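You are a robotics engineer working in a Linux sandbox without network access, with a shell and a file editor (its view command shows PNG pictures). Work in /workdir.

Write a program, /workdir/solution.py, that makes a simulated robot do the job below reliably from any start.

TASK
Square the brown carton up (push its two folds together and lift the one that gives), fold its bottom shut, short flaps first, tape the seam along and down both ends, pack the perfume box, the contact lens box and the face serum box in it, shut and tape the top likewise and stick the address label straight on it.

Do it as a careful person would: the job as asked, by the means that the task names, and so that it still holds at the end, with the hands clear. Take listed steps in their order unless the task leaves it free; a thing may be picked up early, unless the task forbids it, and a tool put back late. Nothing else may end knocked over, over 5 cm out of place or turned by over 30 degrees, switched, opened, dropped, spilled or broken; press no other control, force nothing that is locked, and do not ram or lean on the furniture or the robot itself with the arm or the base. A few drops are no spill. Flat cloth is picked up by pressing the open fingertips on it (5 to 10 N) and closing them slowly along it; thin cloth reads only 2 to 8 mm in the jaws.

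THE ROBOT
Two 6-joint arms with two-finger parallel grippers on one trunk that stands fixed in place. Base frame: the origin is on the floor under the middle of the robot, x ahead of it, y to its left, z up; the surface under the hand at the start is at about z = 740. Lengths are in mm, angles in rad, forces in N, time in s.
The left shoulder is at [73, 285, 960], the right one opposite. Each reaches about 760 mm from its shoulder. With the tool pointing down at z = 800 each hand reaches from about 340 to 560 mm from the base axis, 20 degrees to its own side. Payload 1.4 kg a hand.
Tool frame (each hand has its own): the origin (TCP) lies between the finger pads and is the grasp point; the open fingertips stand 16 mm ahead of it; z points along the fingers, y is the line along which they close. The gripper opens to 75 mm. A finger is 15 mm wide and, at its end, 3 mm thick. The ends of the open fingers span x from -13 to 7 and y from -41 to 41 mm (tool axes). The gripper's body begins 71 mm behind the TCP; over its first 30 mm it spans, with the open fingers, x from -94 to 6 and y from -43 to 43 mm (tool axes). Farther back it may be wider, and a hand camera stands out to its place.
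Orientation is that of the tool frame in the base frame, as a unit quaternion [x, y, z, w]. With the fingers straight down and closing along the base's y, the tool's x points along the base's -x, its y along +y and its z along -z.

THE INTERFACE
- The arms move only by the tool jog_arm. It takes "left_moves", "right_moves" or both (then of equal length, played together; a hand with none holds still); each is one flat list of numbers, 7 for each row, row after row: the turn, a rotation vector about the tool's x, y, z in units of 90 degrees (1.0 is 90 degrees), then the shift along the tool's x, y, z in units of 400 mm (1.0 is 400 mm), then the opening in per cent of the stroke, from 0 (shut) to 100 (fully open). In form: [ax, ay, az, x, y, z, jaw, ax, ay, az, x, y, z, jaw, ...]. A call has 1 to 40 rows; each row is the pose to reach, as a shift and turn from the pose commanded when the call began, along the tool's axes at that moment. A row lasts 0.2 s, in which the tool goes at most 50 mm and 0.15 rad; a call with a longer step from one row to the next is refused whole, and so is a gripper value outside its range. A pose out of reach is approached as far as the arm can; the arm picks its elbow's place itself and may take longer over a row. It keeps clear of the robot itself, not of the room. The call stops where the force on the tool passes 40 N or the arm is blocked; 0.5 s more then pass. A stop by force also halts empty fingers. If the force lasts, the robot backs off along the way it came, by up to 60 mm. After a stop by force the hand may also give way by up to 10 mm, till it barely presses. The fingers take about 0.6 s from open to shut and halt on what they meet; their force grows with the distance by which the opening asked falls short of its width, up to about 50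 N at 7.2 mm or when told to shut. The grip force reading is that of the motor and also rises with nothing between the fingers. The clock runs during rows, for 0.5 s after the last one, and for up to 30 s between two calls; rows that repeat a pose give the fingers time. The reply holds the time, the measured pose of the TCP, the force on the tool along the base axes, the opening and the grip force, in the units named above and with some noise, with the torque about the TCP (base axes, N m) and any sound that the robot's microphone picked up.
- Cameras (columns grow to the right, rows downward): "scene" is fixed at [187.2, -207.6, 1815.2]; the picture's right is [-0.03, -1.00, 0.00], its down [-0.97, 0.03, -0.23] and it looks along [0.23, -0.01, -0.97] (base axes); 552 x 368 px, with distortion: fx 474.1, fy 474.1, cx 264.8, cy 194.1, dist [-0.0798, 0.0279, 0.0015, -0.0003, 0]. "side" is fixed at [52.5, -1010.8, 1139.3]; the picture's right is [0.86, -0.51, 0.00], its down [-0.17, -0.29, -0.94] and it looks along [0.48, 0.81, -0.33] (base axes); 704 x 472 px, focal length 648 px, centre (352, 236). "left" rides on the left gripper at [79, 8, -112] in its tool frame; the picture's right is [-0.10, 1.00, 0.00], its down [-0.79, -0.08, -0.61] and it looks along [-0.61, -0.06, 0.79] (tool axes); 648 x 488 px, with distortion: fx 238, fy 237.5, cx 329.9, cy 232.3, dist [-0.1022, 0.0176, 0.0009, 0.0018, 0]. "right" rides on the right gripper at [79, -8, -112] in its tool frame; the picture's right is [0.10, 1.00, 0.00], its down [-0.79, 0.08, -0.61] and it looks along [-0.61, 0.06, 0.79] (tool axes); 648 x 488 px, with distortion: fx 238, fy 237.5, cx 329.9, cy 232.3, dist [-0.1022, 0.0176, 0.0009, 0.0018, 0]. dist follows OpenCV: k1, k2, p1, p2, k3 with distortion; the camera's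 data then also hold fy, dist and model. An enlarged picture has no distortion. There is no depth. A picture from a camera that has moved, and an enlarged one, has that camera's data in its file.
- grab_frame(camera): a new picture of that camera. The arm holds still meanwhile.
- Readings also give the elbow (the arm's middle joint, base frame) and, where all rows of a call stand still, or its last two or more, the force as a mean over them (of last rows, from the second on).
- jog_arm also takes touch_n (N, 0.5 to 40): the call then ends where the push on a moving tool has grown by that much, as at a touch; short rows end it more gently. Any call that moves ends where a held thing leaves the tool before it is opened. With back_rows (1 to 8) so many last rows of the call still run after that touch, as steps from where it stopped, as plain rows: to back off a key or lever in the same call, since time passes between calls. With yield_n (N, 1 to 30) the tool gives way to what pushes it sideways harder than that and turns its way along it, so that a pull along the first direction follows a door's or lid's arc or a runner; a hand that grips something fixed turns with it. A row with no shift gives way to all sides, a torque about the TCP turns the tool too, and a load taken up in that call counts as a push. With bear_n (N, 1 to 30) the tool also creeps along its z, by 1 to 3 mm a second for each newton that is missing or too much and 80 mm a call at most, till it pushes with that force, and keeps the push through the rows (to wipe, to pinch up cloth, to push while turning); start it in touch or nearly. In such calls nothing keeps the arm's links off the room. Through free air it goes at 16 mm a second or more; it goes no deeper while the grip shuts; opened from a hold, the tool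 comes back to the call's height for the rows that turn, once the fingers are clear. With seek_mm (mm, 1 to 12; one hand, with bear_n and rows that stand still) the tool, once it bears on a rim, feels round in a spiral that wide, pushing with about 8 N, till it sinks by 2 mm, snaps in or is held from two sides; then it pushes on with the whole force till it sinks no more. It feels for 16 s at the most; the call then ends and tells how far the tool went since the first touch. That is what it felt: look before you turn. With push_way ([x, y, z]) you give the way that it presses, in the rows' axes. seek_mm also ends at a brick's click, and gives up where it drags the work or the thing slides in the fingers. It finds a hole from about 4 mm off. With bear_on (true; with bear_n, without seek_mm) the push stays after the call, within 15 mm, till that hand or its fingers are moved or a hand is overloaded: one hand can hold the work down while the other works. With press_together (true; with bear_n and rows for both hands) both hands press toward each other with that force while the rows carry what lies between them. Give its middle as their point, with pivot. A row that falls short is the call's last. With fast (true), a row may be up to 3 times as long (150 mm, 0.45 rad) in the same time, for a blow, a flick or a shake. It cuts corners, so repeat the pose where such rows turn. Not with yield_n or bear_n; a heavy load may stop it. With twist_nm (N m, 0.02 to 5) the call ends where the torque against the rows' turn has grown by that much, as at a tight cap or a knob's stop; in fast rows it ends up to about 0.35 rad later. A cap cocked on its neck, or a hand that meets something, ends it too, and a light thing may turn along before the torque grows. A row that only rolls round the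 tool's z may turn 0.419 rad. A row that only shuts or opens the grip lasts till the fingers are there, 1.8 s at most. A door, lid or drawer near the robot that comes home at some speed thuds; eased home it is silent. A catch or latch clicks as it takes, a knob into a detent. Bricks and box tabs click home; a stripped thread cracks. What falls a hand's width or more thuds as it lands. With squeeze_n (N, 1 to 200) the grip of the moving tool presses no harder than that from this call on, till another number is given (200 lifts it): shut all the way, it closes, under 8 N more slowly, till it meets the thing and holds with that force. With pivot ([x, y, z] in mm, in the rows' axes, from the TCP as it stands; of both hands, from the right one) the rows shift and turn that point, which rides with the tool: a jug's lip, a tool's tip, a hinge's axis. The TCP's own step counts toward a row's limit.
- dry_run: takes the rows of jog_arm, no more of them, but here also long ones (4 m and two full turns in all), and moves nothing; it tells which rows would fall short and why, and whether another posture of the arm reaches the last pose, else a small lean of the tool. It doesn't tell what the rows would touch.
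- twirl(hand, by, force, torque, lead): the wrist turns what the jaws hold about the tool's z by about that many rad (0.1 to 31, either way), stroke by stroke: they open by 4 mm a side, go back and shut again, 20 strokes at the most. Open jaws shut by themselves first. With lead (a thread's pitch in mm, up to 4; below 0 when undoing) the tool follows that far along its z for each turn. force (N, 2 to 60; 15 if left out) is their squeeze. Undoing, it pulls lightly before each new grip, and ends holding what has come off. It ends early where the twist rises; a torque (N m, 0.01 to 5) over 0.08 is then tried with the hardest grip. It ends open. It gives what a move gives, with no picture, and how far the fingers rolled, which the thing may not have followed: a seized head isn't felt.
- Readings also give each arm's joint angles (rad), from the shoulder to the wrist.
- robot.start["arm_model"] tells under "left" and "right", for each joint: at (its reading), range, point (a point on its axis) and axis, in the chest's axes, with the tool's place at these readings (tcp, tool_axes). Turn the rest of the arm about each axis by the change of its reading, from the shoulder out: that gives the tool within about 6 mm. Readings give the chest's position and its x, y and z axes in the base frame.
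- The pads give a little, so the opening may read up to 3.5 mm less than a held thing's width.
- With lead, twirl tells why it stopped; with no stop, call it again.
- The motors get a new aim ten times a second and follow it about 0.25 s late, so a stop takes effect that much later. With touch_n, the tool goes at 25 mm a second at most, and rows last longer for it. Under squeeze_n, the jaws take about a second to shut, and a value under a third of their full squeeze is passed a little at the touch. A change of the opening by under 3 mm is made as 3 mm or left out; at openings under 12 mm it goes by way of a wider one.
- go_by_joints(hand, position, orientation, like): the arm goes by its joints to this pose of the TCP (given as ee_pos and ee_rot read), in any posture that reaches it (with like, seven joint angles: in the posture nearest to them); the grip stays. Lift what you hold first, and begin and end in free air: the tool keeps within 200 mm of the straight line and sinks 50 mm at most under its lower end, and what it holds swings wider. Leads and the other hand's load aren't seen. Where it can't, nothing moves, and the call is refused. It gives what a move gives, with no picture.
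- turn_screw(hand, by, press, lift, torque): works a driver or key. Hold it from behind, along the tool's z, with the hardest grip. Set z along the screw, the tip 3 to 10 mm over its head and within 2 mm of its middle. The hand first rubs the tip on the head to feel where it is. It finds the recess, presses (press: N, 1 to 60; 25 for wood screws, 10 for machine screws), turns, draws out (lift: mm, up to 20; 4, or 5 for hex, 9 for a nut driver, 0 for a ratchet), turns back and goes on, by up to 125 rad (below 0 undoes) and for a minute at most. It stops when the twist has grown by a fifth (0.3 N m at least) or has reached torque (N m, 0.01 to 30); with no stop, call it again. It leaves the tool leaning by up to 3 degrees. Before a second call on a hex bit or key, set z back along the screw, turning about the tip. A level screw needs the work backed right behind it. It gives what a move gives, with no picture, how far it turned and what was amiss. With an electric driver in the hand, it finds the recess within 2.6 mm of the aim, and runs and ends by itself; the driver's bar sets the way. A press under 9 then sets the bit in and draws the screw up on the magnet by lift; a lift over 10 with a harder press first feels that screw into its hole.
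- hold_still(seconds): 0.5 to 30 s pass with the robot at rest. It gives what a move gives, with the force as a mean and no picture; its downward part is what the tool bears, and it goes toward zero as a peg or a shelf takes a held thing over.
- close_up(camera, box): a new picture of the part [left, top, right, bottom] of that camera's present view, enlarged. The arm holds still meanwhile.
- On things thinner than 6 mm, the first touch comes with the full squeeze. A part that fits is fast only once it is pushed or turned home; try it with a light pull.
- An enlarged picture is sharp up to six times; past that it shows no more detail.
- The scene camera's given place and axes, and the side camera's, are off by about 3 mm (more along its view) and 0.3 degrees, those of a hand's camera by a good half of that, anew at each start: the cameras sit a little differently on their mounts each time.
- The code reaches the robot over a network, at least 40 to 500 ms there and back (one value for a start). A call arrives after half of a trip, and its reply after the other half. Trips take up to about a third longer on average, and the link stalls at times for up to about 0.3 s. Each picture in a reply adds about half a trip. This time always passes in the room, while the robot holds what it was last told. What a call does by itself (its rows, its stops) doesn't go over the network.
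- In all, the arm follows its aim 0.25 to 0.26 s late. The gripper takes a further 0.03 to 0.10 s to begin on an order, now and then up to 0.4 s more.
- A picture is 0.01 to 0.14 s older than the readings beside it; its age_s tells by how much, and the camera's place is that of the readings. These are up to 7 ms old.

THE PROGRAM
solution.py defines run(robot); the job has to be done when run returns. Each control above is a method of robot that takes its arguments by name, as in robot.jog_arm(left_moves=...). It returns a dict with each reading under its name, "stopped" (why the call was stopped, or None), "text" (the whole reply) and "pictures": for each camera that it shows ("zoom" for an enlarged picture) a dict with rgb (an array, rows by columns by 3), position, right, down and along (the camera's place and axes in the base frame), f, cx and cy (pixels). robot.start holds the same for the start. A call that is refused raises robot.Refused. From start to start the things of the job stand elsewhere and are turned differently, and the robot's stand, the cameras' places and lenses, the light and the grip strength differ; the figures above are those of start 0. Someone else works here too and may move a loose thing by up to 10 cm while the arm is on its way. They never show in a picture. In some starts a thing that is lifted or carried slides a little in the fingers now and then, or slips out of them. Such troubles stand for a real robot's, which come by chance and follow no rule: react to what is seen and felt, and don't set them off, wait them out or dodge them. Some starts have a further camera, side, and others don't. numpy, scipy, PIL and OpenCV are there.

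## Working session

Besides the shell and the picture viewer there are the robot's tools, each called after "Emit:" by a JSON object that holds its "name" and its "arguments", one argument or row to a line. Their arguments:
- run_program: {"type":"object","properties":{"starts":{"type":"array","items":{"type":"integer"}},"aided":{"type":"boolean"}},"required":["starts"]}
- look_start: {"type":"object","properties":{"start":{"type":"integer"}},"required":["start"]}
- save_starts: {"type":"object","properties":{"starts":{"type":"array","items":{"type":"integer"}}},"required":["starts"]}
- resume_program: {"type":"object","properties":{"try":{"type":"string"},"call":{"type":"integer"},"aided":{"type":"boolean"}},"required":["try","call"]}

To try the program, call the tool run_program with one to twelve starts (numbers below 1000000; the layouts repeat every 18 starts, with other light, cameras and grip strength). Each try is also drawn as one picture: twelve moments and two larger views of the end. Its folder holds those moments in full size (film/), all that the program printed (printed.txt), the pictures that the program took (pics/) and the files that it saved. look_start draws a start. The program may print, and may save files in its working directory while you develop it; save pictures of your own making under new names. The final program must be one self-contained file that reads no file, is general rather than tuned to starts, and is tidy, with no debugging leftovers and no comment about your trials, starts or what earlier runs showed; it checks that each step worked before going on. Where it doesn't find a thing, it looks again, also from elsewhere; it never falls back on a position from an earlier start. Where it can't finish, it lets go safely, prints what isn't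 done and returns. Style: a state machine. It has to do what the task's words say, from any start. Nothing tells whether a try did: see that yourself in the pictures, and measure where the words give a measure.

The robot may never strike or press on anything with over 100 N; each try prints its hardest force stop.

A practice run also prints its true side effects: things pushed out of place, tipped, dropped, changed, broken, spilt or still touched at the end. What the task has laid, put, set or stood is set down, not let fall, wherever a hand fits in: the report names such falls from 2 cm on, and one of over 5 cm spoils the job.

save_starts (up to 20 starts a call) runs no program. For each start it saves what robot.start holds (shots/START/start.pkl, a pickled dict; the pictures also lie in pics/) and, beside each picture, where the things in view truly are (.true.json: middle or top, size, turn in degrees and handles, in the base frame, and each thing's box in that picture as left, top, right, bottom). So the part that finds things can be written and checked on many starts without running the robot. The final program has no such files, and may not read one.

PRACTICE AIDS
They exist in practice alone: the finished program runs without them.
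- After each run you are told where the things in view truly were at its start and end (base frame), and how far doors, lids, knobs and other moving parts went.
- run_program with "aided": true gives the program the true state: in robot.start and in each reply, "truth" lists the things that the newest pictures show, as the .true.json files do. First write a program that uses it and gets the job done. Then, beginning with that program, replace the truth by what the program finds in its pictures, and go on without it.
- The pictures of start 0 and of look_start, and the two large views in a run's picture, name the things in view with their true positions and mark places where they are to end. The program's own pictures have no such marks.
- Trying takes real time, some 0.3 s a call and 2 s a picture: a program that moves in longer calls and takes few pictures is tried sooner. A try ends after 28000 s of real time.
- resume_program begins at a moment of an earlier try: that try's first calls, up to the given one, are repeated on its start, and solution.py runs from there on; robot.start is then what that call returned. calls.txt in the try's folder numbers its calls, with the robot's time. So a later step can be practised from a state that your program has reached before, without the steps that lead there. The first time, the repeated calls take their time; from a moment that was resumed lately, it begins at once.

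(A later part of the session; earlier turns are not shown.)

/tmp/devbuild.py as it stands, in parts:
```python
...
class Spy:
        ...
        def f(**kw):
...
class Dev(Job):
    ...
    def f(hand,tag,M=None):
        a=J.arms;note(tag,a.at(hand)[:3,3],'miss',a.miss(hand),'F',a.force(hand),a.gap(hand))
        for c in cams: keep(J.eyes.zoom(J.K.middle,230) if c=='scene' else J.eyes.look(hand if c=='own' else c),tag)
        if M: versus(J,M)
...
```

Emit:
{"name": "run_program", "arguments": {
  "starts": [9024,9034,9035,9036,9037,9038,9039,9040,9041]
}}

```text
start 9024: the program ran to its end; ended at 2048 s after 968 calls; force stops 0; side effects: none; picture: runs/119_start9024/film.png
truly, at the start (base frame, mm): brown carton middle [343.0, -190.0, 742.0], turned -95.0 degrees; perfume box middle [325.0, 132.0, 758.0], turned -164.0 degrees; brown carton inside top [299.0, -186.0, 818.0], turned -95.0 degrees; contact lens box middle [422.0, 24.0, 753.0], turned 85.0 degrees; face serum box middle [423.0, 293.0, 757.0], turned -72.0 degrees; address label middle [528.0, 90.0, 815.0], turned -81.0 degrees; brown carton left wall middle [346.0, -160.0, 748.0], turned to 2.0 degrees (shut 90.0, open 0.0); brown carton left top flap middle [430.0, -168.0, 748.0], turned to 0.0 degrees (shut 90.0, open 0.0); brown carton left bottom flap middle [261.0, -153.0, 748.0], turned to 0.0 degrees (shut 90.0, open 0.0); brown carton front top flap middle [432.0, -198.0, 742.0], turned to 0.0 degrees (shut 90.0, open 0.0); brown carton front bottom flap middle [255.0, -182.0, 742.0], turned to 0.0 degrees (shut 90.0, open 0.0); brown carton back wall middle [330.0, -340.0, 751.0], turned to 178.0 degrees (shut 90.0, open 0.0); brown carton back top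 flap middle [418.0, -348.0, 751.0], turned to 0.0 degrees (shut 90.0, open 0.0); brown carton back bottom flap middle [241.0, -332.0, 751.0], turned to 0.0 degrees (shut 90.0, open 0.0); brown carton right wall middle [327.0, -370.0, 744.0], turned to 2.0 degrees (shut 90.0, open 0.0); brown carton right top flap middle [412.0, -377.0, 744.0], turned to -0.0 degrees (shut 90.0, open 0.0)
truly, at the end (base frame, mm): brown carton middle [448.0, -230.0, 792.0], turned -62.0 degrees; perfume box middle [394.0, -270.0, 765.0], turned -62.0 degrees; brown carton inside top [381.0, -266.0, 748.0], turned -62.0 degrees; contact lens box middle [339.0, -299.0, 760.0], turned -61.0 degrees; face serum box middle [434.0, -247.0, 764.0], turned 118.0 degrees; address label middle [352.0, -282.0, 845.0], turned -151.0 degrees; red tape gun middle [428.0, -580.0, 769.0], turned 21.0 degrees; brown carton back wall middle [314.0, -304.0, 792.0], turned to 90.8 degrees (shut 90.0, open 0.0); brown carton back top flap middle [348.0, -286.0, 843.0], turned to 90.2 degrees (shut 90.0, open 0.0); brown carton right top flap middle [414.0, -328.0, 839.0], turned to 89.9 degrees (shut 90.0, open 0.0); brown carton right wall middle [432.0, -361.0, 792.0], turned to 89.2 degrees (shut 90.0, open 0.0); brown carton back bottom flap middle [348.0, -286.0, 742.0], turned to 90.0 degrees (shut 90.0, open 0.0); brown carton right bottom flap middle [413.0, -328.0, 745.0], turned to 89.7 degrees (shut 90.0, open 0.0)
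truly, parts that move: brown carton left wall turns from 90 (shut) to 0 (open) degrees: 2 at the start, 2 to 135 on the way, 89.2 at the end; brown carton left top flap turns from 90 (shut) to 0 (open) degrees: 0 at the start, 0 to 139.4 on the way, 89.9 at the end; brown carton left bottom flap turns from 90 (shut) to 0 (open) degrees: 0 at the start, 0 to 138.9 on the way, 89.7 at the end; brown carton front top flap turns from 90 (shut) to 0 (open) degrees: 0 at the start, -14.1 to 90.3 on the way, 90.2 at the end; brown carton front bottom flap turns from 90 (shut) to 0 (open) degrees: 0 at the start, -23.7 to 90.3 on the way, 90 at the end; brown carton back wall turns from 90 (shut) to 0 (open) degrees: 178 at the start, 45 to 178 on the way, 90.8 at the end; brown carton back top flap turns from 90 (shut) to 0 (open) degrees: 0 at the start, -22.8 to 90.3 on the way, 90.2 at the end; brown carton back bottom flap turns from 90 (shut) to 0 (open) degrees: 0 at the start, -15.6 to 90.3 on the way, 90 at the end
tape: test drop
tape: the tape gun has slid in the fingers

start 9034: the program ran to its end; ended at 2053 s after 998 calls; force stops 0; side effects: none; picture: runs/119_start9034/film.png
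truly, at the start (base frame, mm): brown carton middle [394.0, -113.0, 742.0], turned -83.0 degrees; perfume box middle [370.0, 84.0, 758.0], turned 8.0 degrees; brown carton inside top [350.0, -119.0, 818.0], turned -83.0 degrees; contact lens box middle [348.0, 194.0, 753.0], turned -10.0 degrees; face serum box middle [486.0, 309.0, 757.0], turned -114.0 degrees; address label middle [542.0, 134.0, 815.0], turned -70.0 degrees; brown carton left bottom flap middle [306.0, -94.0, 748.0], turned to 0.0 degrees (shut 90.0, open 0.0); brown carton front bottom flap middle [306.0, -124.0, 742.0], turned to 0.0 degrees (shut 90.0, open 0.0); brown carton left wall middle [390.0, -83.0, 748.0], turned to 2.0 degrees (shut 90.0, open 0.0); brown carton back bottom flap middle [324.0, -273.0, 751.0], turned to 0.0 degrees (shut 90.0, open 0.0); brown carton left top flap middle [475.0, -73.0, 748.0], turned to 0.0 degrees (shut 90.0, open 0.0); brown carton front top flap middle [482.0, -102.0, 742.0], turned to 0.0 degrees (shut 90.0, open 0.0); brown carton back wall middle [412.0, -262.0, 751.0], turned to 178.0 degrees (shut 90.0, open 0.0); brown carton right bottom flap middle [332.0, -302.0, 744.0], turned to -0.0 degrees (shut 90.0, open 0.0); brown carton right wall middle [416.0, -292.0, 744.0], turned to 2.0 degrees (shut 90.0, open 0.0); brown carton back top flap middle [500.0, -251.0, 751.0], turned to 0.0 degrees (shut 90.0, open 0.0)
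truly, at the end (base frame, mm): brown carton middle [417.0, -92.0, 792.0], turned -53.0 degrees; perfume box middle [366.0, -139.0, 765.0], turned 128.0 degrees; brown carton inside top [356.0, -139.0, 748.0], turned -53.0 degrees; contact lens box middle [318.0, -177.0, 760.0], turned 127.0 degrees; face serum box middle [404.0, -107.0, 764.0], turned 127.0 degrees; address label middle [324.0, -162.0, 845.0], turned -143.0 degrees; red tape gun middle [464.0, -452.0, 769.0], turned 30.0 degrees
truly, parts that move: brown carton left bottom flap turns from 90 (shut) to 0 (open) degrees: 0 at the start, 0 to 140 on the way, 89.7 at the end; brown carton front bottom flap turns from 90 (shut) to 0 (open) degrees: 0 at the start, -25.2 to 90.3 on the way, 90 at the end; brown carton left wall turns from 90 (shut) to 0 (open) degrees: 2 at the start, 2 to 135 on the way, 88.7 at the end; brown carton back bottom flap turns from 90 (shut) to 0 (open) degrees: 0 at the start, -18 to 90.3 on the way, 90 at the end; brown carton left top flap turns from 90 (shut) to 0 (open) degrees: 0 at the start, -0.5 to 142 on the way, 89.9 at the end; brown carton front top flap turns from 90 (shut) to 0 (open) degrees: 0 at the start, -26.2 to 90.2 on the way, 90.1 at the end; brown carton back wall turns from 90 (shut) to 0 (open) degrees: 178 at the start, 45 to 178 on the way, 91.3 at the end; brown carton right bottom flap turns from 90 (shut) to 0 (open) degrees: -0 at the start, -0 to 144.9 on the way, 89.7 at the end
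tape: test drop

start 9035: the program ran to its end; ended at 828 s after 548 calls; force stops 1, the hardest at 40 N; side effects: none; picture: runs/119_start9035/film.png
truly, at the start (base frame, mm): brown carton middle [449.0, -274.0, 742.0], turned -55.0 degrees; perfume box middle [331.0, -109.0, 758.0], turned 164.0 degrees; brown carton inside top [412.0, -299.0, 818.0], turned -55.0 degrees; contact lens box middle [344.0, 150.0, 753.0], turned 179.0 degrees; face serum box middle [427.0, -47.0, 757.0], turned 95.0 degrees; address label middle [533.0, -17.0, 815.0], turned -108.0 degrees; brown carton left bottom flap middle [362.0, -298.0, 748.0], turned to 0.0 degrees (shut 90.0, open 0.0); brown carton front bottom flap middle [376.0, -325.0, 742.0], turned to 0.1 degrees (shut 90.0, open 0.0); brown carton left wall middle [432.0, -249.0, 748.0], turned to 2.0 degrees (shut 90.0, open 0.0); brown carton back bottom flap middle [462.0, -448.0, 751.0], turned to 0.0 degrees (shut 90.0, open 0.0); brown carton right bottom flap middle [482.0, -470.0, 744.0], turned to -0.0 degrees (shut 90.0, open 0.0); brown carton back wall middle [535.0, -397.0, 751.0], turned to 178.0 degrees (shut 90.0, open 0.0); brown carton left top flap middle [502.0, -201.0, 748.0], turned to 0.0 degrees (shut 90.0, open 0.0); brown carton front top flap middle [522.0, -223.0, 742.0], turned to 0.0 degrees (shut 90.0, open 0.0); brown carton back top flap middle [608.0, -347.0, 751.0], turned to -0.1 degrees (shut 90.0, open 0.0); label feeder middle [565.0, -28.0, 777.0], turned -108.0 degrees
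truly, at the end (base frame, mm): brown carton middle [346.0, -194.0, 866.0], turned -46.0 degrees; perfume box middle [499.0, 169.0, 758.0], turned 90.0 degrees; brown carton inside top [401.0, -140.0, 911.0], turned -46.0 degrees; contact lens box middle [344.0, 150.0, 753.0], turned 179.0 degrees; face serum box middle [333.0, 212.0, 757.0], turned -178.0 degrees; address label middle [533.0, -17.0, 815.0], turned -108.0 degrees; folded pyjama top middle [420.0, 847.0, 771.0], turned -89.0 degrees; folded pyjama top middle [412.0, 850.0, 750.0], turned -91.0 degrees
truly, parts that move: brown carton left bottom flap turns from 90 (shut) to 0 (open) degrees: 0 at the start, 0 to 140.6 on the way, 87.4 at the end; brown carton front bottom flap turns from 90 (shut) to 0 (open) degrees: 0.1 at the start, -22.7 to 77.5 on the way, 43.6 at the end; brown carton left wall turns from 90 (shut) to 0 (open) degrees: 2 at the start, 2 to 135 on the way, 88.9 at the end; brown carton back bottom flap turns from 90 (shut) to 0 (open) degrees: 0 at the start, -28.1 to 77 on the way, 44.4 at the end; brown carton right bottom flap turns from 90 (shut) to 0 (open) degrees: -0 at the start, -0 to 147.2 on the way, 88.9 at the end; brown carton back wall turns from 90 (shut) to 0 (open) degrees: 178 at the start, 45 to 178 on the way, 91.1 at the end; brown carton left top flap turns from 90 (shut) to 0 (open) degrees: 0 at the start, 0 to 0 on the way, 0 at the end; brown carton front top flap turns from 90 (shut) to 0 (open) degrees: 0 at the start, -0.3 to 5.6 on the way, 0 at the end
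tape: test drop
tape: the tape gun isn't where it was
tape: the tape gun isn't where it was
tape: the fingers missed the tape gun's handle
tape: the fingers missed the tape gun's handle
tape: stopped in row 1 (right hand): the force on the tool passed its limit at 40 N (the readings are from after the stop)
tape: the fingers missed the tape gun's handle
tape: the tape gun isn't where it was
tape: the tape gun isn't where it was
tape: I didn't manage to tape the bottom

start 9036: the program ran to its end; ended at 1033 s after 551 calls; force stops 0; side effects: none; picture: runs/119_start9036/film.png
truly, at the start (base frame, mm): brown carton middle [452.0, -280.0, 742.0], turned -75.0 degrees; perfume box middle [316.0, 31.0, 758.0], turned -53.0 degrees; brown carton inside top [409.0, -292.0, 818.0], turned -75.0 degrees; contact lens box middle [225.0, -165.0, 753.0], turned 95.0 degrees; face serum box middle [253.0, 154.0, 757.0], turned -68.0 degrees; address label middle [507.0, -85.0, 815.0], turned -71.0 degrees; brown carton left bottom flap middle [362.0, -274.0, 748.0], turned to 0.0 degrees (shut 90.0, open 0.0); brown carton front bottom flap middle [366.0, -304.0, 742.0], turned to 0.1 degrees (shut 90.0, open 0.0); brown carton left wall middle [444.0, -251.0, 748.0], turned to 2.0 degrees (shut 90.0, open 0.0); label feeder middle [539.0, -74.0, 777.0], turned -71.0 degrees; brown carton back bottom flap middle [405.0, -448.0, 751.0], turned to 0.0 degrees (shut 90.0, open 0.0); brown carton left top flap middle [526.0, -229.0, 748.0], turned to 0.0 degrees (shut 90.0, open 0.0); brown carton right bottom flap middle [417.0, -476.0, 744.0], turned to -0.0 degrees (shut 90.0, open 0.0); brown carton front top flap middle [537.0, -257.0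, 742.0], turned to 0.0 degrees (shut 90.0, open 0.0); brown carton back wall middle [491.0, -425.0, 751.0], turned to 178.0 degrees (shut 90.0, open 0.0); brown carton back top flap middle [577.0, -402.0, 751.0], turned to -0.1 degrees (shut 90.0, open 0.0)
truly, at the end (base frame, mm): brown carton middle [323.0, -215.0, 866.0], turned -52.0 degrees; perfume box middle [332.0, 259.0, 758.0], turned 1.0 degrees; brown carton inside top [383.0, -167.0, 911.0], turned -52.0 degrees; contact lens box middle [381.0, 167.0, 753.0], turned 1.0 degrees; face serum box middle [253.0, 154.0, 757.0], turned -68.0 degrees; address label middle [507.0, -85.0, 815.0], turned -71.0 degrees; folded pyjama top middle [370.0, 847.0, 771.0], turned -89.0 degrees; folded pyjama top middle [362.0, 850.0, 750.0], turned -91.0 degrees; brown carton front bottom flap middle [344.0, -198.0, 945.0], turned to 43.6 degrees (shut 90.0, open 0.0)
truly, parts that move: brown carton left bottom flap turns from 90 (shut) to 0 (open) degrees: 0 at the start, 0 to 140 on the way, 87.1 at the end; brown carton front bottom flap turns from 90 (shut) to 0 (open) degrees: 0.1 at the start, -25.7 to 77.4 on the way, 43.6 at the end; brown carton left wall turns from 90 (shut) to 0 (open) degrees: 2 at the start, 2 to 135 on the way, 89.2 at the end; brown carton back bottom flap turns from 90 (shut) to 0 (open) degrees: 0 at the start, -29.9 to 77.3 on the way, 44.7 at the end; brown carton left top flap turns from 90 (shut) to 0 (open) degrees: 0 at the start, -0.3 to 0 on the way, -0.3 at the end; brown carton right bottom flap turns from 90 (shut) to 0 (open) degrees: -0 at the start, -0 to 147.8 on the way, 89.2 at the end; brown carton front top flap turns from 90 (shut) to 0 (open) degrees: 0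 at the start, -0.5 to 10.7 on the way, 0.3 at the end; brown carton back wall turns from 90 (shut) to 0 (open) degrees: 178 at the start, 45 to 178 on the way, 90.8 at the end
tape: test drop
tape: the fingers missed the tape gun's roll
tape: no room to lay the tape gun on its side
tape: no room to lay the tape gun on its side
tape: no room to lay the tape gun on its side
tape: no room to lay the tape gun on its side
tape: no room to lay the tape gun on its side
tape: I didn't manage to lay the tape gun on its side

start 9037: the program ran to its end; ended at 279 s after 191 calls; force stops 0; side effects: none; picture: runs/119_start9037/film.png
truly, at the start (base frame, mm): brown carton middle [529.0, -151.0, 742.0], turned -72.0 degrees; perfume box middle [381.0, 36.0, 758.0], turned -178.0 degrees; brown carton inside top [486.0, -165.0, 818.0], turned -72.0 degrees; contact lens box middle [420.0, 220.0, 753.0], turned 142.0 degrees; face serum box middle [490.0, 38.0, 757.0], turned 33.0 degrees; address label middle [618.0, 68.0, 815.0], turned -68.0 degrees; brown carton left bottom flap middle [439.0, -149.0, 748.0], turned to 0.0 degrees (shut 90.0, open 0.0); brown carton front bottom flap middle [444.0, -179.0, 742.0], turned to 0.0 degrees (shut 90.0, open 0.0); brown carton left wall middle [520.0, -123.0, 748.0], turned to 2.0 degrees (shut 90.0, open 0.0); brown carton back bottom flap middle [490.0, -321.0, 751.0], turned to 0.0 degrees (shut 90.0, open 0.0); brown carton right bottom flap middle [503.0, -349.0, 744.0], turned to -0.0 degrees (shut 90.0, open 0.0); brown carton left top flap middle [601.0, -97.0, 748.0], turned to 0.0 degrees (shut 90.0, open 0.0); brown carton back wall middle [575.0, -294.0, 751.0], turned to 178.0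 degrees (shut 90.0, open 0.0); brown carton front top flap middle [613.0, -124.0, 742.0], turned to 0.0 degrees (shut 90.0, open 0.0); brown carton right wall middle [584.0, -323.0, 744.0], turned to 2.0 degrees (shut 90.0, open 0.0)
truly, at the end (base frame, mm): brown carton middle [529.0, -151.0, 742.0], turned -72.0 degrees; perfume box middle [381.0, 36.0, 758.0], turned -178.0 degrees; brown carton inside top [486.0, -165.0, 818.0], turned -72.0 degrees; contact lens box middle [420.0, 220.0, 753.0], turned 142.0 degrees; face serum box middle [434.0, 308.0, 757.0], turned -29.0 degrees; address label middle [618.0, 68.0, 815.0], turned -68.0 degrees; red tape gun middle [538.0, -541.0, 769.0], turned 9.0 degrees
truly, parts that move: brown carton left bottom flap turns from 90 (shut) to 0 (open) degrees: 0 at the start, 0 to 0 on the way, 0 at the end; brown carton front bottom flap turns from 90 (shut) to 0 (open) degrees: 0 at the start, 0 to 0 on the way, 0 at the end; brown carton left wall turns from 90 (shut) to 0 (open) degrees: 2 at the start, 2 to 2 on the way, 2 at the end; brown carton back bottom flap turns from 90 (shut) to 0 (open) degrees: 0 at the start, 0 to 0 on the way, 0 at the end; brown carton right bottom flap turns from 90 (shut) to 0 (open) degrees: -0 at the start, -0 to -0 on the way, -0 at the end; brown carton left top flap turns from 90 (shut) to 0 (open) degrees: 0 at the start, 0 to 0 on the way, 0 at the end; brown carton back wall turns from 90 (shut) to 0 (open) degrees: 178 at the start, 178 to 178 on the way, 178 at the end; brown carton front top flap turns from 90 (shut) to 0 (open) degrees: 0 at the start, 0 to 0 on the way, 0 at the end
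clear_table: no room to move the perfume box
clear_table: no room to move the perfume box
clear_table: no room to move the perfume box
clear_table: no room to move the perfume box
clear_table: no room to move the perfume box
clear_table: no room to move the perfume box
clear_table: I didn't manage to move the perfume box aside

start 9038: the program ran to its end; ended at 2209 s after 1111 calls; force stops 0; side effects: none; picture: runs/119_start9038/film.png
truly, at the start (base frame, mm): brown carton middle [487.0, -170.0, 742.0], turned -74.0 degrees; perfume box middle [297.0, -29.0, 758.0], turned -116.0 degrees; brown carton inside top [445.0, -182.0, 818.0], turned -74.0 degrees; contact lens box middle [491.0, 220.0, 753.0], turned -151.0 degrees; face serum box middle [327.0, 208.0, 757.0], turned 24.0 degrees; address label middle [548.0, 67.0, 815.0], turned -116.0 degrees; brown carton left bottom flap middle [397.0, -164.0, 748.0], turned to 0.0 degrees (shut 90.0, open 0.0); brown carton front bottom flap middle [402.0, -194.0, 742.0], turned to 0.0 degrees (shut 90.0, open 0.0); label feeder middle [578.0, 53.0, 777.0], turned -116.0 degrees; brown carton left wall middle [479.0, -141.0, 748.0], turned to 2.0 degrees (shut 90.0, open 0.0); brown carton back bottom flap middle [444.0, -339.0, 751.0], turned to 0.0 degrees (shut 90.0, open 0.0); brown carton left top flap middle [561.0, -117.0, 748.0], turned to 0.0 degrees (shut 90.0, open 0.0); brown carton right bottom flap middle [456.0, -366.0, 744.0], turned to -0.0 degrees (shut 90.0, open 0.0); brown carton back wall middle [529.0, -314.0, 751.0], turned to 178.0 degrees (shut 90.0, open 0.0); brown carton front top flap middle [573.0, -145.0, 742.0], turned to 0.0 degrees (shut 90.0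, open 0.0); brown carton right wall middle [537.0, -343.0, 744.0], turned to 2.0 degrees (shut 90.0, open 0.0)
truly, at the end (base frame, mm): brown carton middle [446.0, -96.0, 792.0], turned -53.0 degrees; perfume box middle [395.0, -142.0, 765.0], turned -50.0 degrees; brown carton inside top [385.0, -142.0, 748.0], turned -53.0 degrees; contact lens box middle [344.0, -176.0, 760.0], turned -52.0 degrees; face serum box middle [438.0, -117.0, 764.0], turned 128.0 degrees; address label middle [357.0, -168.0, 845.0], turned -143.0 degrees; red tape gun middle [470.0, -549.0, 769.0], turned -7.0 degrees
truly, parts that move: brown carton left bottom flap turns from 90 (shut) to 0 (open) degrees: 0 at the start, 0 to 140.1 on the way, 89.7 at the end; brown carton front bottom flap turns from 90 (shut) to 0 (open) degrees: 0 at the start, -25.3 to 90.3 on the way, 90 at the end; brown carton left wall turns from 90 (shut) to 0 (open) degrees: 2 at the start, 2 to 135 on the way, 89.7 at the end; brown carton back bottom flap turns from 90 (shut) to 0 (open) degrees: 0 at the start, -15 to 90.3 on the way, 90 at the end; brown carton left top flap turns from 90 (shut) to 0 (open) degrees: 0 at the start, -0.9 to 142.3 on the way, 89.9 at the end; brown carton right bottom flap turns from 90 (shut) to 0 (open) degrees: -0 at the start, -0 to 146.5 on the way, 89.7 at the end; brown carton back wall turns from 90 (shut) to 0 (open) degrees: 178 at the start, 45 to 178 on the way, 90.3 at the end; brown carton front top flap turns from 90 (shut) to 0 (open) degrees: 0 at the start, -28.3 to 90.3 on the way, 90.2 at the end
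tape: test drop
tape: the hand has met something on its way down to the tape gun
tape: the carton has been moved

start 9039: the program ran to its end; ended at 940 s after 575 calls; force stops 0; side effects: none; picture: runs/119_start9039/film.png
truly, at the start (base frame, mm): brown carton middle [489.0, -87.0, 742.0], turned -63.0 degrees; perfume box middle [467.0, 170.0, 758.0], turned 47.0 degrees; brown carton inside top [449.0, -108.0, 818.0], turned -63.0 degrees; contact lens box middle [400.0, 319.0, 753.0], turned -66.0 degrees; face serum box middle [590.0, 282.0, 757.0], turned 6.0 degrees; address label middle [602.0, 121.0, 815.0], turned -67.0 degrees; brown carton left bottom flap middle [400.0, -99.0, 748.0], turned to 0.0 degrees (shut 90.0, open 0.0); brown carton front bottom flap middle [410.0, -128.0, 742.0], turned to 0.0 degrees (shut 90.0, open 0.0); brown carton left wall middle [475.0, -60.0, 748.0], turned to 2.0 degrees (shut 90.0, open 0.0); brown carton back bottom flap middle [479.0, -261.0, 751.0], turned to 0.0 degrees (shut 90.0, open 0.0); brown carton left top flap middle [550.0, -21.0, 748.0], turned to 0.0 degrees (shut 90.0, open 0.0); brown carton front top flap middle [568.0, -46.0, 742.0], turned to 0.0 degrees (shut 90.0, open 0.0); brown carton right bottom flap middle [496.0, -286.0, 744.0], turned to -0.0 degrees (shut 90.0, open 0.0); brown carton back wall middle [558.0, -220.0, 751.0], turned to 178.0 degrees (shut 90.0, open 0.0); brown carton right wall middle [572.0, -247.0, 744.0], turned to 2.0 degrees (shut 90.0, open 0.0); brown carton back top flap middle [637.0, -179.0, 751.0], turned to 0.0 degrees (shut 90.0, open 0.0)
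truly, at the end (base frame, mm): brown carton middle [369.0, -184.0, 866.0], turned -44.0 degrees; perfume box middle [450.0, 239.0, 758.0], turned 47.0 degrees; brown carton inside top [422.0, -129.0, 911.0], turned -44.0 degrees; contact lens box middle [400.0, 319.0, 753.0], turned -66.0 degrees; face serum box middle [590.0, 282.0, 757.0], turned 6.0 degrees; address label middle [602.0, 121.0, 815.0], turned -67.0 degrees
truly, parts that move: brown carton left bottom flap turns from 90 (shut) to 0 (open) degrees: 0 at the start, 0 to 138.4 on the way, 90 at the end; brown carton front bottom flap turns from 90 (shut) to 0 (open) degrees: 0 at the start, -25.9 to 90.3 on the way, 90.3 at the end; brown carton left wall turns from 90 (shut) to 0 (open) degrees: 2 at the start, 2 to 135 on the way, 89.5 at the end; brown carton back bottom flap turns from 90 (shut) to 0 (open) degrees: 0 at the start, -22.5 to 90.3 on the way, 90.3 at the end; brown carton left top flap turns from 90 (shut) to 0 (open) degrees: 0 at the start, 0 to 0 on the way, 0 at the end; brown carton front top flap turns from 90 (shut) to 0 (open) degrees: 0 at the start, -0.4 to 6.6 on the way, 0.7 at the end; brown carton right bottom flap turns from 90 (shut) to 0 (open) degrees: -0 at the start, -0 to 147 on the way, 90 at the end; brown carton back wall turns from 90 (shut) to 0 (open) degrees: 178 at the start, 45 to 178 on the way, 90.5 at the end
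check_tape: test drop
The tape on the bottom isn't whole; I lay another strip.
tape: the tape gun isn't where it was
tape: the tape gun isn't where it was
tape: the tape gun isn't where it was
tape: the tape gun isn't where it was
tape: the tape gun isn't where it was
tape: the tape gun isn't where it was
tape: the tape gun isn't where it was
tape: the tape gun isn't where it was
tape: I didn't manage to tape the bottom

start 9040: the program ran to its end; ended at 908 s after 609 calls; force stops 0; side effects: none; picture: runs/119_start9040/film.png
truly, at the start (base frame, mm): brown carton middle [400.0, -65.0, 742.0], turned -90.0 degrees; perfume box middle [291.0, 92.0, 758.0], turned -92.0 degrees; brown carton inside top [355.0, -65.0, 818.0], turned -90.0 degrees; contact lens box middle [376.0, 371.0, 753.0], turned 158.0 degrees; face serum box middle [350.0, 230.0, 757.0], turned 111.0 degrees; address label middle [498.0, 150.0, 815.0], turned -90.0 degrees; brown carton front bottom flap middle [311.0, -65.0, 742.0], turned to 0.0 degrees (shut 90.0, open 0.0); brown carton left bottom flap middle [315.0, -35.0, 748.0], turned to 0.0 degrees (shut 90.0, open 0.0); brown carton left wall middle [400.0, -35.0, 748.0], turned to 2.0 degrees (shut 90.0, open 0.0); brown carton back bottom flap middle [311.0, -215.0, 751.0], turned to 0.0 degrees (shut 90.0, open 0.0); brown carton back wall middle [400.0, -215.0, 751.0], turned to 178.0 degrees (shut 90.0, open 0.0); brown carton right bottom flap middle [315.0, -245.0, 744.0], turned to -0.0 degrees (shut 90.0, open 0.0); brown carton right wall middle [400.0, -245.0, 744.0], turned to 2.0 degrees (shut 90.0, open 0.0); brown carton left top flap middle [485.0, -35.0, 748.0], turned to 0.0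 degrees (shut 90.0, open 0.0); label feeder middle [531.0, 150.0, 777.0], turned -90.0 degrees; brown carton front top flap middle [489.0, -65.0, 742.0], turned to 0.0 degrees (shut 90.0, open 0.0)
truly, at the end (base frame, mm): brown carton middle [490.0, -272.0, 866.0], turned -45.0 degrees; perfume box middle [444.0, 268.0, 758.0], turned 0.0 degrees; brown carton inside top [544.0, -218.0, 911.0], turned -45.0 degrees; contact lens box middle [376.0, 371.0, 753.0], turned 158.0 degrees; face serum box middle [350.0, 230.0, 757.0], turned 111.0 degrees; address label middle [498.0, 150.0, 815.0], turned -90.0 degrees
truly, parts that move: brown carton front bottom flap turns from 90 (shut) to 0 (open) degrees: 0 at the start, -23.7 to 90.3 on the way, 90.2 at the end; brown carton left bottom flap turns from 90 (shut) to 0 (open) degrees: 0 at the start, 0 to 140 on the way, 90 at the end; brown carton left wall turns from 90 (shut) to 0 (open) degrees: 2 at the start, 2 to 135 on the way, 89.5 at the end; brown carton back bottom flap turns from 90 (shut) to 0 (open) degrees: 0 at the start, -27.2 to 90.3 on the way, 90.3 at the end; brown carton back wall turns from 90 (shut) to 0 (open) degrees: 178 at the start, 45 to 178 on the way, 90.5 at the end; brown carton right bottom flap turns from 90 (shut) to 0 (open) degrees: -0 at the start, -0 to 145.5 on the way, 90 at the end; brown carton right wall turns from 90 (shut) to 0 (open) degrees: 2 at the start, 2 to 135 on the way, 89.5 at the end; brown carton left top flap turns from 90 (shut) to 0 (open) degrees: 0 at the start, 0 to 0.6 on the way, 0.6 at the end
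tape: test drop
check_tape: no room for the right hand there
I couldn't get a look at the tape on the right end wall.
turn_over: the carton has been moved
turn_over: no room for the carton
turn_over: no room for the carton
turn_over: no room for the carton
turn_over: no room for the carton
turn_over: no room for the carton
turn_over: no room for the carton
turn_over: no room for the carton
turn_over: I didn't manage to turn the carton over

start 9041: the program ran to its end; ended at 1739 s after 1019 calls; force stops 0; side effects: none; picture: runs/119_start9041/film.png
truly, at the start (base frame, mm): perfume box middle [390.0, 8.0, 758.0], turned -28.0 degrees; brown carton inside top [440.0, -177.0, 818.0], turned -110.0 degrees; contact lens box middle [523.0, 156.0, 753.0], turned 92.0 degrees; face serum box middle [328.0, 189.0, 757.0], turned -17.0 degrees; address label middle [508.0, 10.0, 815.0], turned -90.0 degrees; brown carton front bottom flap middle [398.0, -162.0, 742.0], turned to 0.0 degrees (shut 90.0, open 0.0); brown carton left bottom flap middle [412.0, -135.0, 748.0], turned to 0.0 degrees (shut 90.0, open 0.0); brown carton back bottom flap middle [347.0, -303.0, 751.0], turned to 0.0 degrees (shut 90.0, open 0.0); brown carton left wall middle [492.0, -164.0, 748.0], turned to 2.0 degrees (shut 90.0, open 0.0); brown carton right bottom flap middle [340.0, -333.0, 744.0], turned to -0.0 degrees (shut 90.0, open 0.0); brown carton back wall middle [430.0, -333.0, 751.0], turned to 178.0 degrees (shut 90.0, open 0.0); brown carton right wall middle [420.0, -362.0, 744.0], turned to 2.0 degrees (shut 90.0, open 0.0); brown carton left top flap middle [572.0, -193.0, 748.0], turned to 0.0 degrees (shut 90.0, open 0.0); brown carton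 front top flap middle [565.0, -223.0, 742.0], turned to 0.0 degrees (shut 90.0, open 0.0); brown carton back top flap middle [514.0, -364.0, 751.0], turned to 0.0 degrees (shut 90.0, open 0.0); label feeder middle [541.0, 10.0, 777.0], turned -90.0 degrees
truly, at the end (base frame, mm): brown carton middle [444.0, -221.0, 792.0], turned -63.0 degrees; perfume box middle [387.0, -260.0, 765.0], turned 118.0 degrees; brown carton inside top [376.0, -256.0, 748.0], turned -63.0 degrees; contact lens box middle [330.0, -282.0, 760.0], turned -63.0 degrees; face serum box middle [432.0, -238.0, 764.0], turned 117.0 degrees; address label middle [343.0, -275.0, 845.0], turned -152.0 degrees; brown carton back wall middle [309.0, -293.0, 792.0], turned to 91.0 degrees (shut 90.0, open 0.0); brown carton back top flap middle [343.0, -276.0, 843.0], turned to 90.2 degrees (shut 90.0, open 0.0); brown carton right top flap middle [407.0, -319.0, 839.0], turned to 89.9 degrees (shut 90.0, open 0.0); brown carton right wall middle [425.0, -352.0, 792.0], turned to 89.0 degrees (shut 90.0, open 0.0); brown carton back bottom flap middle [343.0, -276.0, 742.0], turned to 90.0 degrees (shut 90.0, open 0.0); brown carton right bottom flap middle [407.0, -319.0, 745.0], turned to 89.7 degrees (shut 90.0, open 0.0); red tape gun middle [539.0, -566.0, 769.0], turned 34.0 degrees
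truly, parts that move: brown carton front bottom flap turns from 90 (shut) to 0 (open) degrees: 0 at the start, -22.4 to 90.3 on the way, 90 at the end; brown carton left bottom flap turns from 90 (shut) to 0 (open) degrees: 0 at the start, 0 to 139.4 on the way, 89.7 at the end; brown carton back bottom flap turns from 90 (shut) to 0 (open) degrees: 0 at the start, -27.8 to 90.3 on the way, 90 at the end; brown carton left wall turns from 90 (shut) to 0 (open) degrees: 2 at the start, 2 to 135 on the way, 89 at the end; brown carton right bottom flap turns from 90 (shut) to 0 (open) degrees: -0 at the start, -0 to 147 on the way, 89.7 at the end; brown carton back wall turns from 90 (shut) to 0 (open) degrees: 178 at the start, 45 to 178 on the way, 91 at the end; brown carton right wall turns from 90 (shut) to 0 (open) degrees: 2 at the start, 2 to 135 on the way, 89 at the end; brown carton left top flap turns from 90 (shut) to 0 (open) degrees: 0 at the start, -1.4 to 138.5 on the way, 89.9 at the end
tape: test drop
```

```bash
cd /workdir; cut -c1-140 runs/119_start9037/log.txt | sed -n '/^clear_table/,$p' | head -24; for s in 9024 9034 9035 9036 9038 9039 9040 9041; do echo "== $s"; sed -n '/^DROP/,$p' runs/119_start$s/log.txt | grep -E "DROP|see gun|rests|right [0-9]|tipping|^!!" | head -9 | cut -c1-100 | tr '\n' '|' | sed 's/|  \. /; /g'; echo; done; python3 - <<'E'
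import cv2,glob,numpy as np
ims=[]
for s in (9037,9035,9036,9039,9040):
    fs=sorted(glob.glob(f'runs/119_start{s}/pics/*scene.png'),key=lambda f:int(f.split('/')[-1].split('_')[0]))
    i=cv2.resize(cv2.imread(fs[-1]),(510,340));cv2.putText(i,str(s),(4,20),0,.7,(0,255,255),2);ims.append(i)
ims.append(ims[0]*0)
cv2.imwrite('/tmp/a.png',np.vstack([np.hstack(ims[:3]),np.hstack(ims[3:])]))
E
```

```text
clear_table n=52 t=69 cpu=10
  . aside face serum box left [10  0  1  0] [440. 305.] 3.0
  . good face serum box [3.1 2.9] [46. 17. 17.] 1.0 1.0 0.99
  . good face serum box [1.  0.2] [46. 17. 17.] 1.0 1.0 1.0
  . good face serum box [ 0.2 -0.8] [46. 17. 17.] 0.73 1.0 1.0
  . gripped 33.1
clear_table n=75 t=113 cpu=11
  . aside perfume box left [10  0  1  0] False -inf
  . aside perfume box right [10  0  1  0] False -inf
  . aside perfume box left [10  0  1  9] False -inf
  . aside perfume box right [10  0  1  9] False -inf
  . aside perfume box left [10  0  1  0] False -inf
  . aside perfume box right [10  0  1  0] False -inf
  . aside perfume box left [10  0  1  9] False -inf
  . aside perfume box right [10  0  1  9] False -inf
  . push perfume box left 50 -18.6
!! clear_table no room to move the perfume box ['put_aside', 'push_free'] 80
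  . TROUBLE clear_table no room to move the perfume box
  . flat [ 528.4 -149.4] 17.8 0.83
  . see gun 0.87 0.67
  . on end? contact lens box 0.78 0.21
clear_table n=95 t=134 cpu=15
  . aside perfume box left [10  0  1  0] False -inf
  . aside perfume box right [10  0  1  0] False -inf
== 9024
DROP lay 0.7 [[0.1, -0.3, -1.0, 477.5], [0.8, -0.5, 0.2, -522.1], [-0.5, -0.8, 0.2, 987.5]]|!! tape test drop ['lay', 'travel', 'follow', 'p'] 292; see gun 0.79 0.74; see gun 0.79 0.75; see gun 0.74 0.7|!! tape the tape gun has slid in the fingers [] 346; see gun 0.71 0.7; see gun 0.8 0.7; pinch right 2.8 [-0.7  0.4  1.3]|
== 9034
DROP lay 0.93 [[-0.3, 0.4, -0.9, 543.1], [0.5, -0.7, -0.5, -378.6], [-0.8, -0.6, 0.1, 952.4]]|!! tape test drop ['lay', 'travel', 'follow', 'p'] 321; see gun 0.13 0.26; rests [0.18, 0.36, 0.15, 0.52]; see gun 0.13 0.3; rests [0.19, 0.41, 0.17, 0.61]; right 3 [ 593.9 -452.7  772.9] [ 487.3 -581.3  789.7] [ 0.1 -0.5  0.9] 8; tipping [[0 1]] 54.3; see gun 0.85 0.64|
== 9035
DROP lay 0.64 [[-0.3, -0.4, -0.8, 561.6], [0.9, -0.4, -0.1, -456.4], [-0.3, -0.8, 0.5, 820.4]]|!! tape test drop ['lay', 'travel', 'follow', 'p'] 344; see gun 0.84 0.61; see gun 0.85 0.61|!! tape the tape gun isn't where it was ['ready_gun', 'shove', 'shove_gun', 'grasp_gun'] 365; see gun 0.84 0.61; see gun 0.84 0.61|!! tape the tape gun isn't where it was ['ready_gun', 'shove', 'shove_gun', 'grasp_gun'] 386; see gun 0.84 0.61|
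== 9036
DROP lay 0.65 [[-0.3, -0.4, -0.9, 533.5], [0.9, -0.4, -0.1, -458.8], [-0.3, -0.8, 0.5, 915.5]]|!! tape test drop ['lay', 'travel', 'follow', 'p'] 454; see gun 0.11 0.33; rests [0.28, 0.4, 0.3, 0.62]; see gun 0.12 0.33; rests [0.27, 0.4, 0.29, 0.61]; right 3 [ 502.5 -466.3  772.9] [ 277.3 -505.4  793.1] [ 0.2 -0.7  0.6] 8; tipping [[42  1]] 0.0|!! tape the fingers missed the tape gun's roll ['ready_gun', 'right_gun', 'tip_gun'] 479|
== 9038
DROP lay 0.87 [[-0.4, 0.2, -0.9, 591.1], [0.6, -0.7, -0.4, -402.8], [-0.7, -0.7, 0.1, 873.0]]|!! tape test drop ['lay', 'travel', 'follow', 'p'] 335; see gun 0.19 0.5; rests [0.49, 0.62, 0.18, 0.63]; see gun 0.22 0.5; rests [0.49, 0.62, 0.18, 0.63]; right 3 [ 637.5 -433.3  772.9] [ 434.4 -577.3  789.7] [ 0.1 -0.5  0.9] 5.2|!! tape the hand has met something on its way down to the tape gun ['ready_gun', 'right_gun', 'tip_g; see gun 0.17 0.45|
== 9039
DROP put_gun 0.46 [[-0.4, -0.5, -0.8, 518.3], [0.6, -0.7, 0.2, -217.8], [-0.7, -0.4, 0.6, 1015.8]]|!! check_tape test drop ['return_gun', 'put_gun', 'travel', 'follow', 'p'] 402; see gun 0.15 0.36; rests [0.33, 0.42, 0.18, 0.39]; see gun 0.16 0.35; rests [0.33, 0.41, 0.18, 0.35]|!! tape the tape gun isn't where it was ['ready_gun', 'shove', 'shove_gun', 'grasp_gun'] 430; see gun 0.15 0.36; rests [0.33, 0.42, 0.18, 0.38]|
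== 9040
DROP lay 0.67 [[-0.2, -0.4, -0.9, 474.6], [0.9, -0.5, 0.0, -486.7], [-0.5, -0.8, 0.5, 830.4]]|!! tape test drop ['lay', 'travel', 'follow', 'p'] 323; see gun 0.9 0.63; see gun 0.91 0.63; see gun 0.89 0.67|!! check_tape no room for the right hand there ['return_gun', 'put_gun', 'travel', 'route'] 462|!! let_go no room for the right hand there ['return_gun', 'put_gun', 'travel', 'route'] 465|!! let_go no room for the right hand there ['return_gun', 'put_gun', 'travel', 'route'] 466; see gun 0.0 0.21|
== 9041
DROP lay 0.81 [[-0.5, 0.1, -0.9, 571.9], [0.5, -0.7, -0.4, -395.2], [-0.7, -0.7, 0.3, 971.4]]|!! tape test drop ['lay', 'travel', 'follow', 'p'] 330; see gun 0.18 0.5; rests [0.18, 0.53, 0.24, 0.65]; see gun 0.16 0.5; rests [0.18, 0.53, 0.24, 0.65]; right 3 [ 599.9 -470.9  772.9] [ 455.2 -591.7  789.7] [ 0.1 -0.5  0.9] 8; tipping [[-15   1]] 53.8; see gun 0.0 0.36|
```

```bash
cd /workdir; wc -l dev/*.py; grep -n "def put_aside" -A75 dev/job.py dev/pack.py | head -150
```

```text
   317 dev/arms.py
    68 dev/body.py
   216 dev/cam.py
    97 dev/carton.py
   125 dev/eyes.py
   103 dev/fake.py
    37 dev/flat.py
   199 dev/fold.py
   247 dev/gun.py
   704 dev/job.py
   131 dev/kin.py
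    50 dev/lab.py
   141 dev/label.py
    12 dev/main.py
    87 dev/moves.py
   188 dev/pack.py
    91 dev/rig.py
   158 dev/sight.py
   210 dev/square.py
   215 dev/tape.py
   132 dev/things.py
   197 dev/turn.py
  3725 total
dev/job.py:309:    def put_aside(self, name):
dev/job.py-310-        """Lays a box down on a free spot left of the work, where the hand can take it again."""
dev/job.py-311-        arms, (B, half), boxes = self.arms, self.goods[name], self.everything(name)
dev/job.py-312-        spots = [block(x, y, (yaw + end) * DEG + 1e-9, 2 * half)[0] for y, x, yaw in SPOTS for end in (0, 180)]
dev/job.py-313-
dev/job.py-314-        def free(view, bare, left, S):
dev/job.py-315-            ground = face(S, -half[0] - 8, half[0] + 8, -half[1] - 8, half[1] + 8, -half[2])
dev/job.py-316-            return (ground[:, 1].min() > WORK_LEFT + 20 and ground[:, 1].max() < left and ground[:, 0].min() > self.front
dev/job.py-317-                    and np.prod(shows(view, bare, ground)) > 0.9 and clearance(box_balls(S, half), boxes) > 23)
dev/job.py-318-
dev/job.py-319-        def worth(room):
dev/job.py-320-            return min(room, room / 2) - 1
dev/job.py-321-
dev/job.py-322-        def spare(hand, A, grips, S):
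dev/job.py-323-            return least(lambda: good_posture(arms, [S], half, boxes).spare - 4,
dev/job.py-324-                         lambda: worth(good_posture(arms, [A, S], half, boxes, hand, grips).spare))
dev/job.py-325-
dev/job.py-326-        holds = [(A, TIPPING_GRIP) for A in (B, slid(B, (0, 0, np.pi)))] if on_end(B) else [(B, LEVEL_GRIP), (B, ROLLED_GRIP)]
dev/job.py-327-        ways = [(min(good_posture(arms, [A], half, boxes, hand, grips).spare, 6), hand, A, grips)
dev/job.py-328-                for (A, grips), hand in product(holds, HANDS)]
dev/job.py-329-        ways = sorted((way for way in ways if way[0] >= TIGHT + 1), key=lambda way: -way[0])
dev/job.py-330-        left = np.inf
dev/job.py-331-        for view in islice(self.views(), 2):
dev/job.py-332-            left = min(left, table_left(view, self.front))
dev/job.py-333-            open_spots = list(filter(partial(free, view, bare_table(view), left), spots))
dev/job.py-334-            for at_box, hand, A, grips in ways:
dev/job.py-335-                S, room = best(open_spots, partial(spare, hand, A, grips), worth(at_box))
dev/job.py-336-                note("aside", name, hand, grips[0], S is not None and S[:2, 3], room)
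dev/job.py-337-                if room >= min(-1, at_box - 1.5):
dev/job.py-338-                    self.goods[name] = A, half
dev/job.py-339-                    self.take(name, hand, good_posture(arms, [A, S], half, boxes, hand, grips))
dev/job.py-340-                    self.goods[name] = S, half
dev/job.py-341-                    return self.set_down()
dev/job.py-342-        if on_end(B):
dev/job.py-343-            raise Trouble(f"no room to lay the {name} down")
dev/job.py-344-        self.push_free(name)
dev/job.py-345-
dev/job.py-346-    def push_free(self, name):
dev/job.py-347-        """Pushes a box that the fingers can't get round along its length, to where it lies freer."""
dev/job.py-348-        arms, (B, half), boxes = self.arms, self.goods[name], self.everything(name)
dev/job.py-349-
dev/job.py-350-        def spare(option):
dev/job.py-351-            hand, far = option
dev/job.py-352-            midway, S = (shifted(B, s * far * B[:3, 0]) for s in (0.5, 1))
dev/job.py-353-            return least(lambda: S[0, 3] - self.front - 60, lambda: min(clearance(box_balls(M, half), boxes) for M in (midway, S)) + 4,
dev/job.py-354-                         lambda: push_posture(arms, hand, B, half, far, boxes).spare,
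dev/job.py-355-                         lambda: max(good_posture(arms, [S], half, boxes, h, LEVEL_GRIP).spare for h in HANDS) - 2)
dev/job.py-356-
dev/job.py-357-        (hand, far), room = best(choices(HANDS, (50, -50, 80, -80, 110, -110, 140, -140)), spare)
dev/job.py-358-        note("push", name, hand, far, room)
dev/job.py-359-        if room < TIGHT:
dev/job.py-360-            raise Trouble(f"no room to move the {name}")
dev/job.py-361-        push_box(arms, hand, (B, half), far, boxes)
dev/job.py-362-        self.goods[name] = shifted(B, far * B[:3, 0]), half
dev/job.py-363-
dev/job.py-364-    def take(self, name, hand, posture):
dev/job.py-365-        at = need(posture, f"take the {name}")
dev/job.py-366-        self.good_held = name, hand, at
dev/job.py-367-        with trying(self.arms, hand, at):
dev/job.py-368-            self.goods[name] = pick(self.arms, self.eyes, hand, name, self.goods[name], at, self.everything(name))
dev/job.py-369-
dev/job.py-370-    def set_down(self):
dev/job.py-371-        name, hand, at = self.good_held
dev/job.py-372-        set_aside(self.arms, hand, at, *self.goods[name], self.everything(name))
dev/job.py-373-        self.good_held = None
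dev/job.py-374-
dev/job.py-375-    # -------- the states
dev/job.py-376-
dev/job.py-377-    def find_flat(self):
dev/job.py-378-        self.attempt("find the carton")
dev/job.py-379-        self.see_flat()
dev/job.py-380-        far = max(T[0, 3] + np.abs(T[0, :3]) @ half for T, half in self.K.panels())
dev/job.py-381-        self.beyond = [block(max(far + 10, 600) + 250, -210, 0, (500, 540, 400))]
dev/job.py-382-        return self.calibrate
dev/job.py-383-
dev/job.py-384-    def calibrate(self):
```

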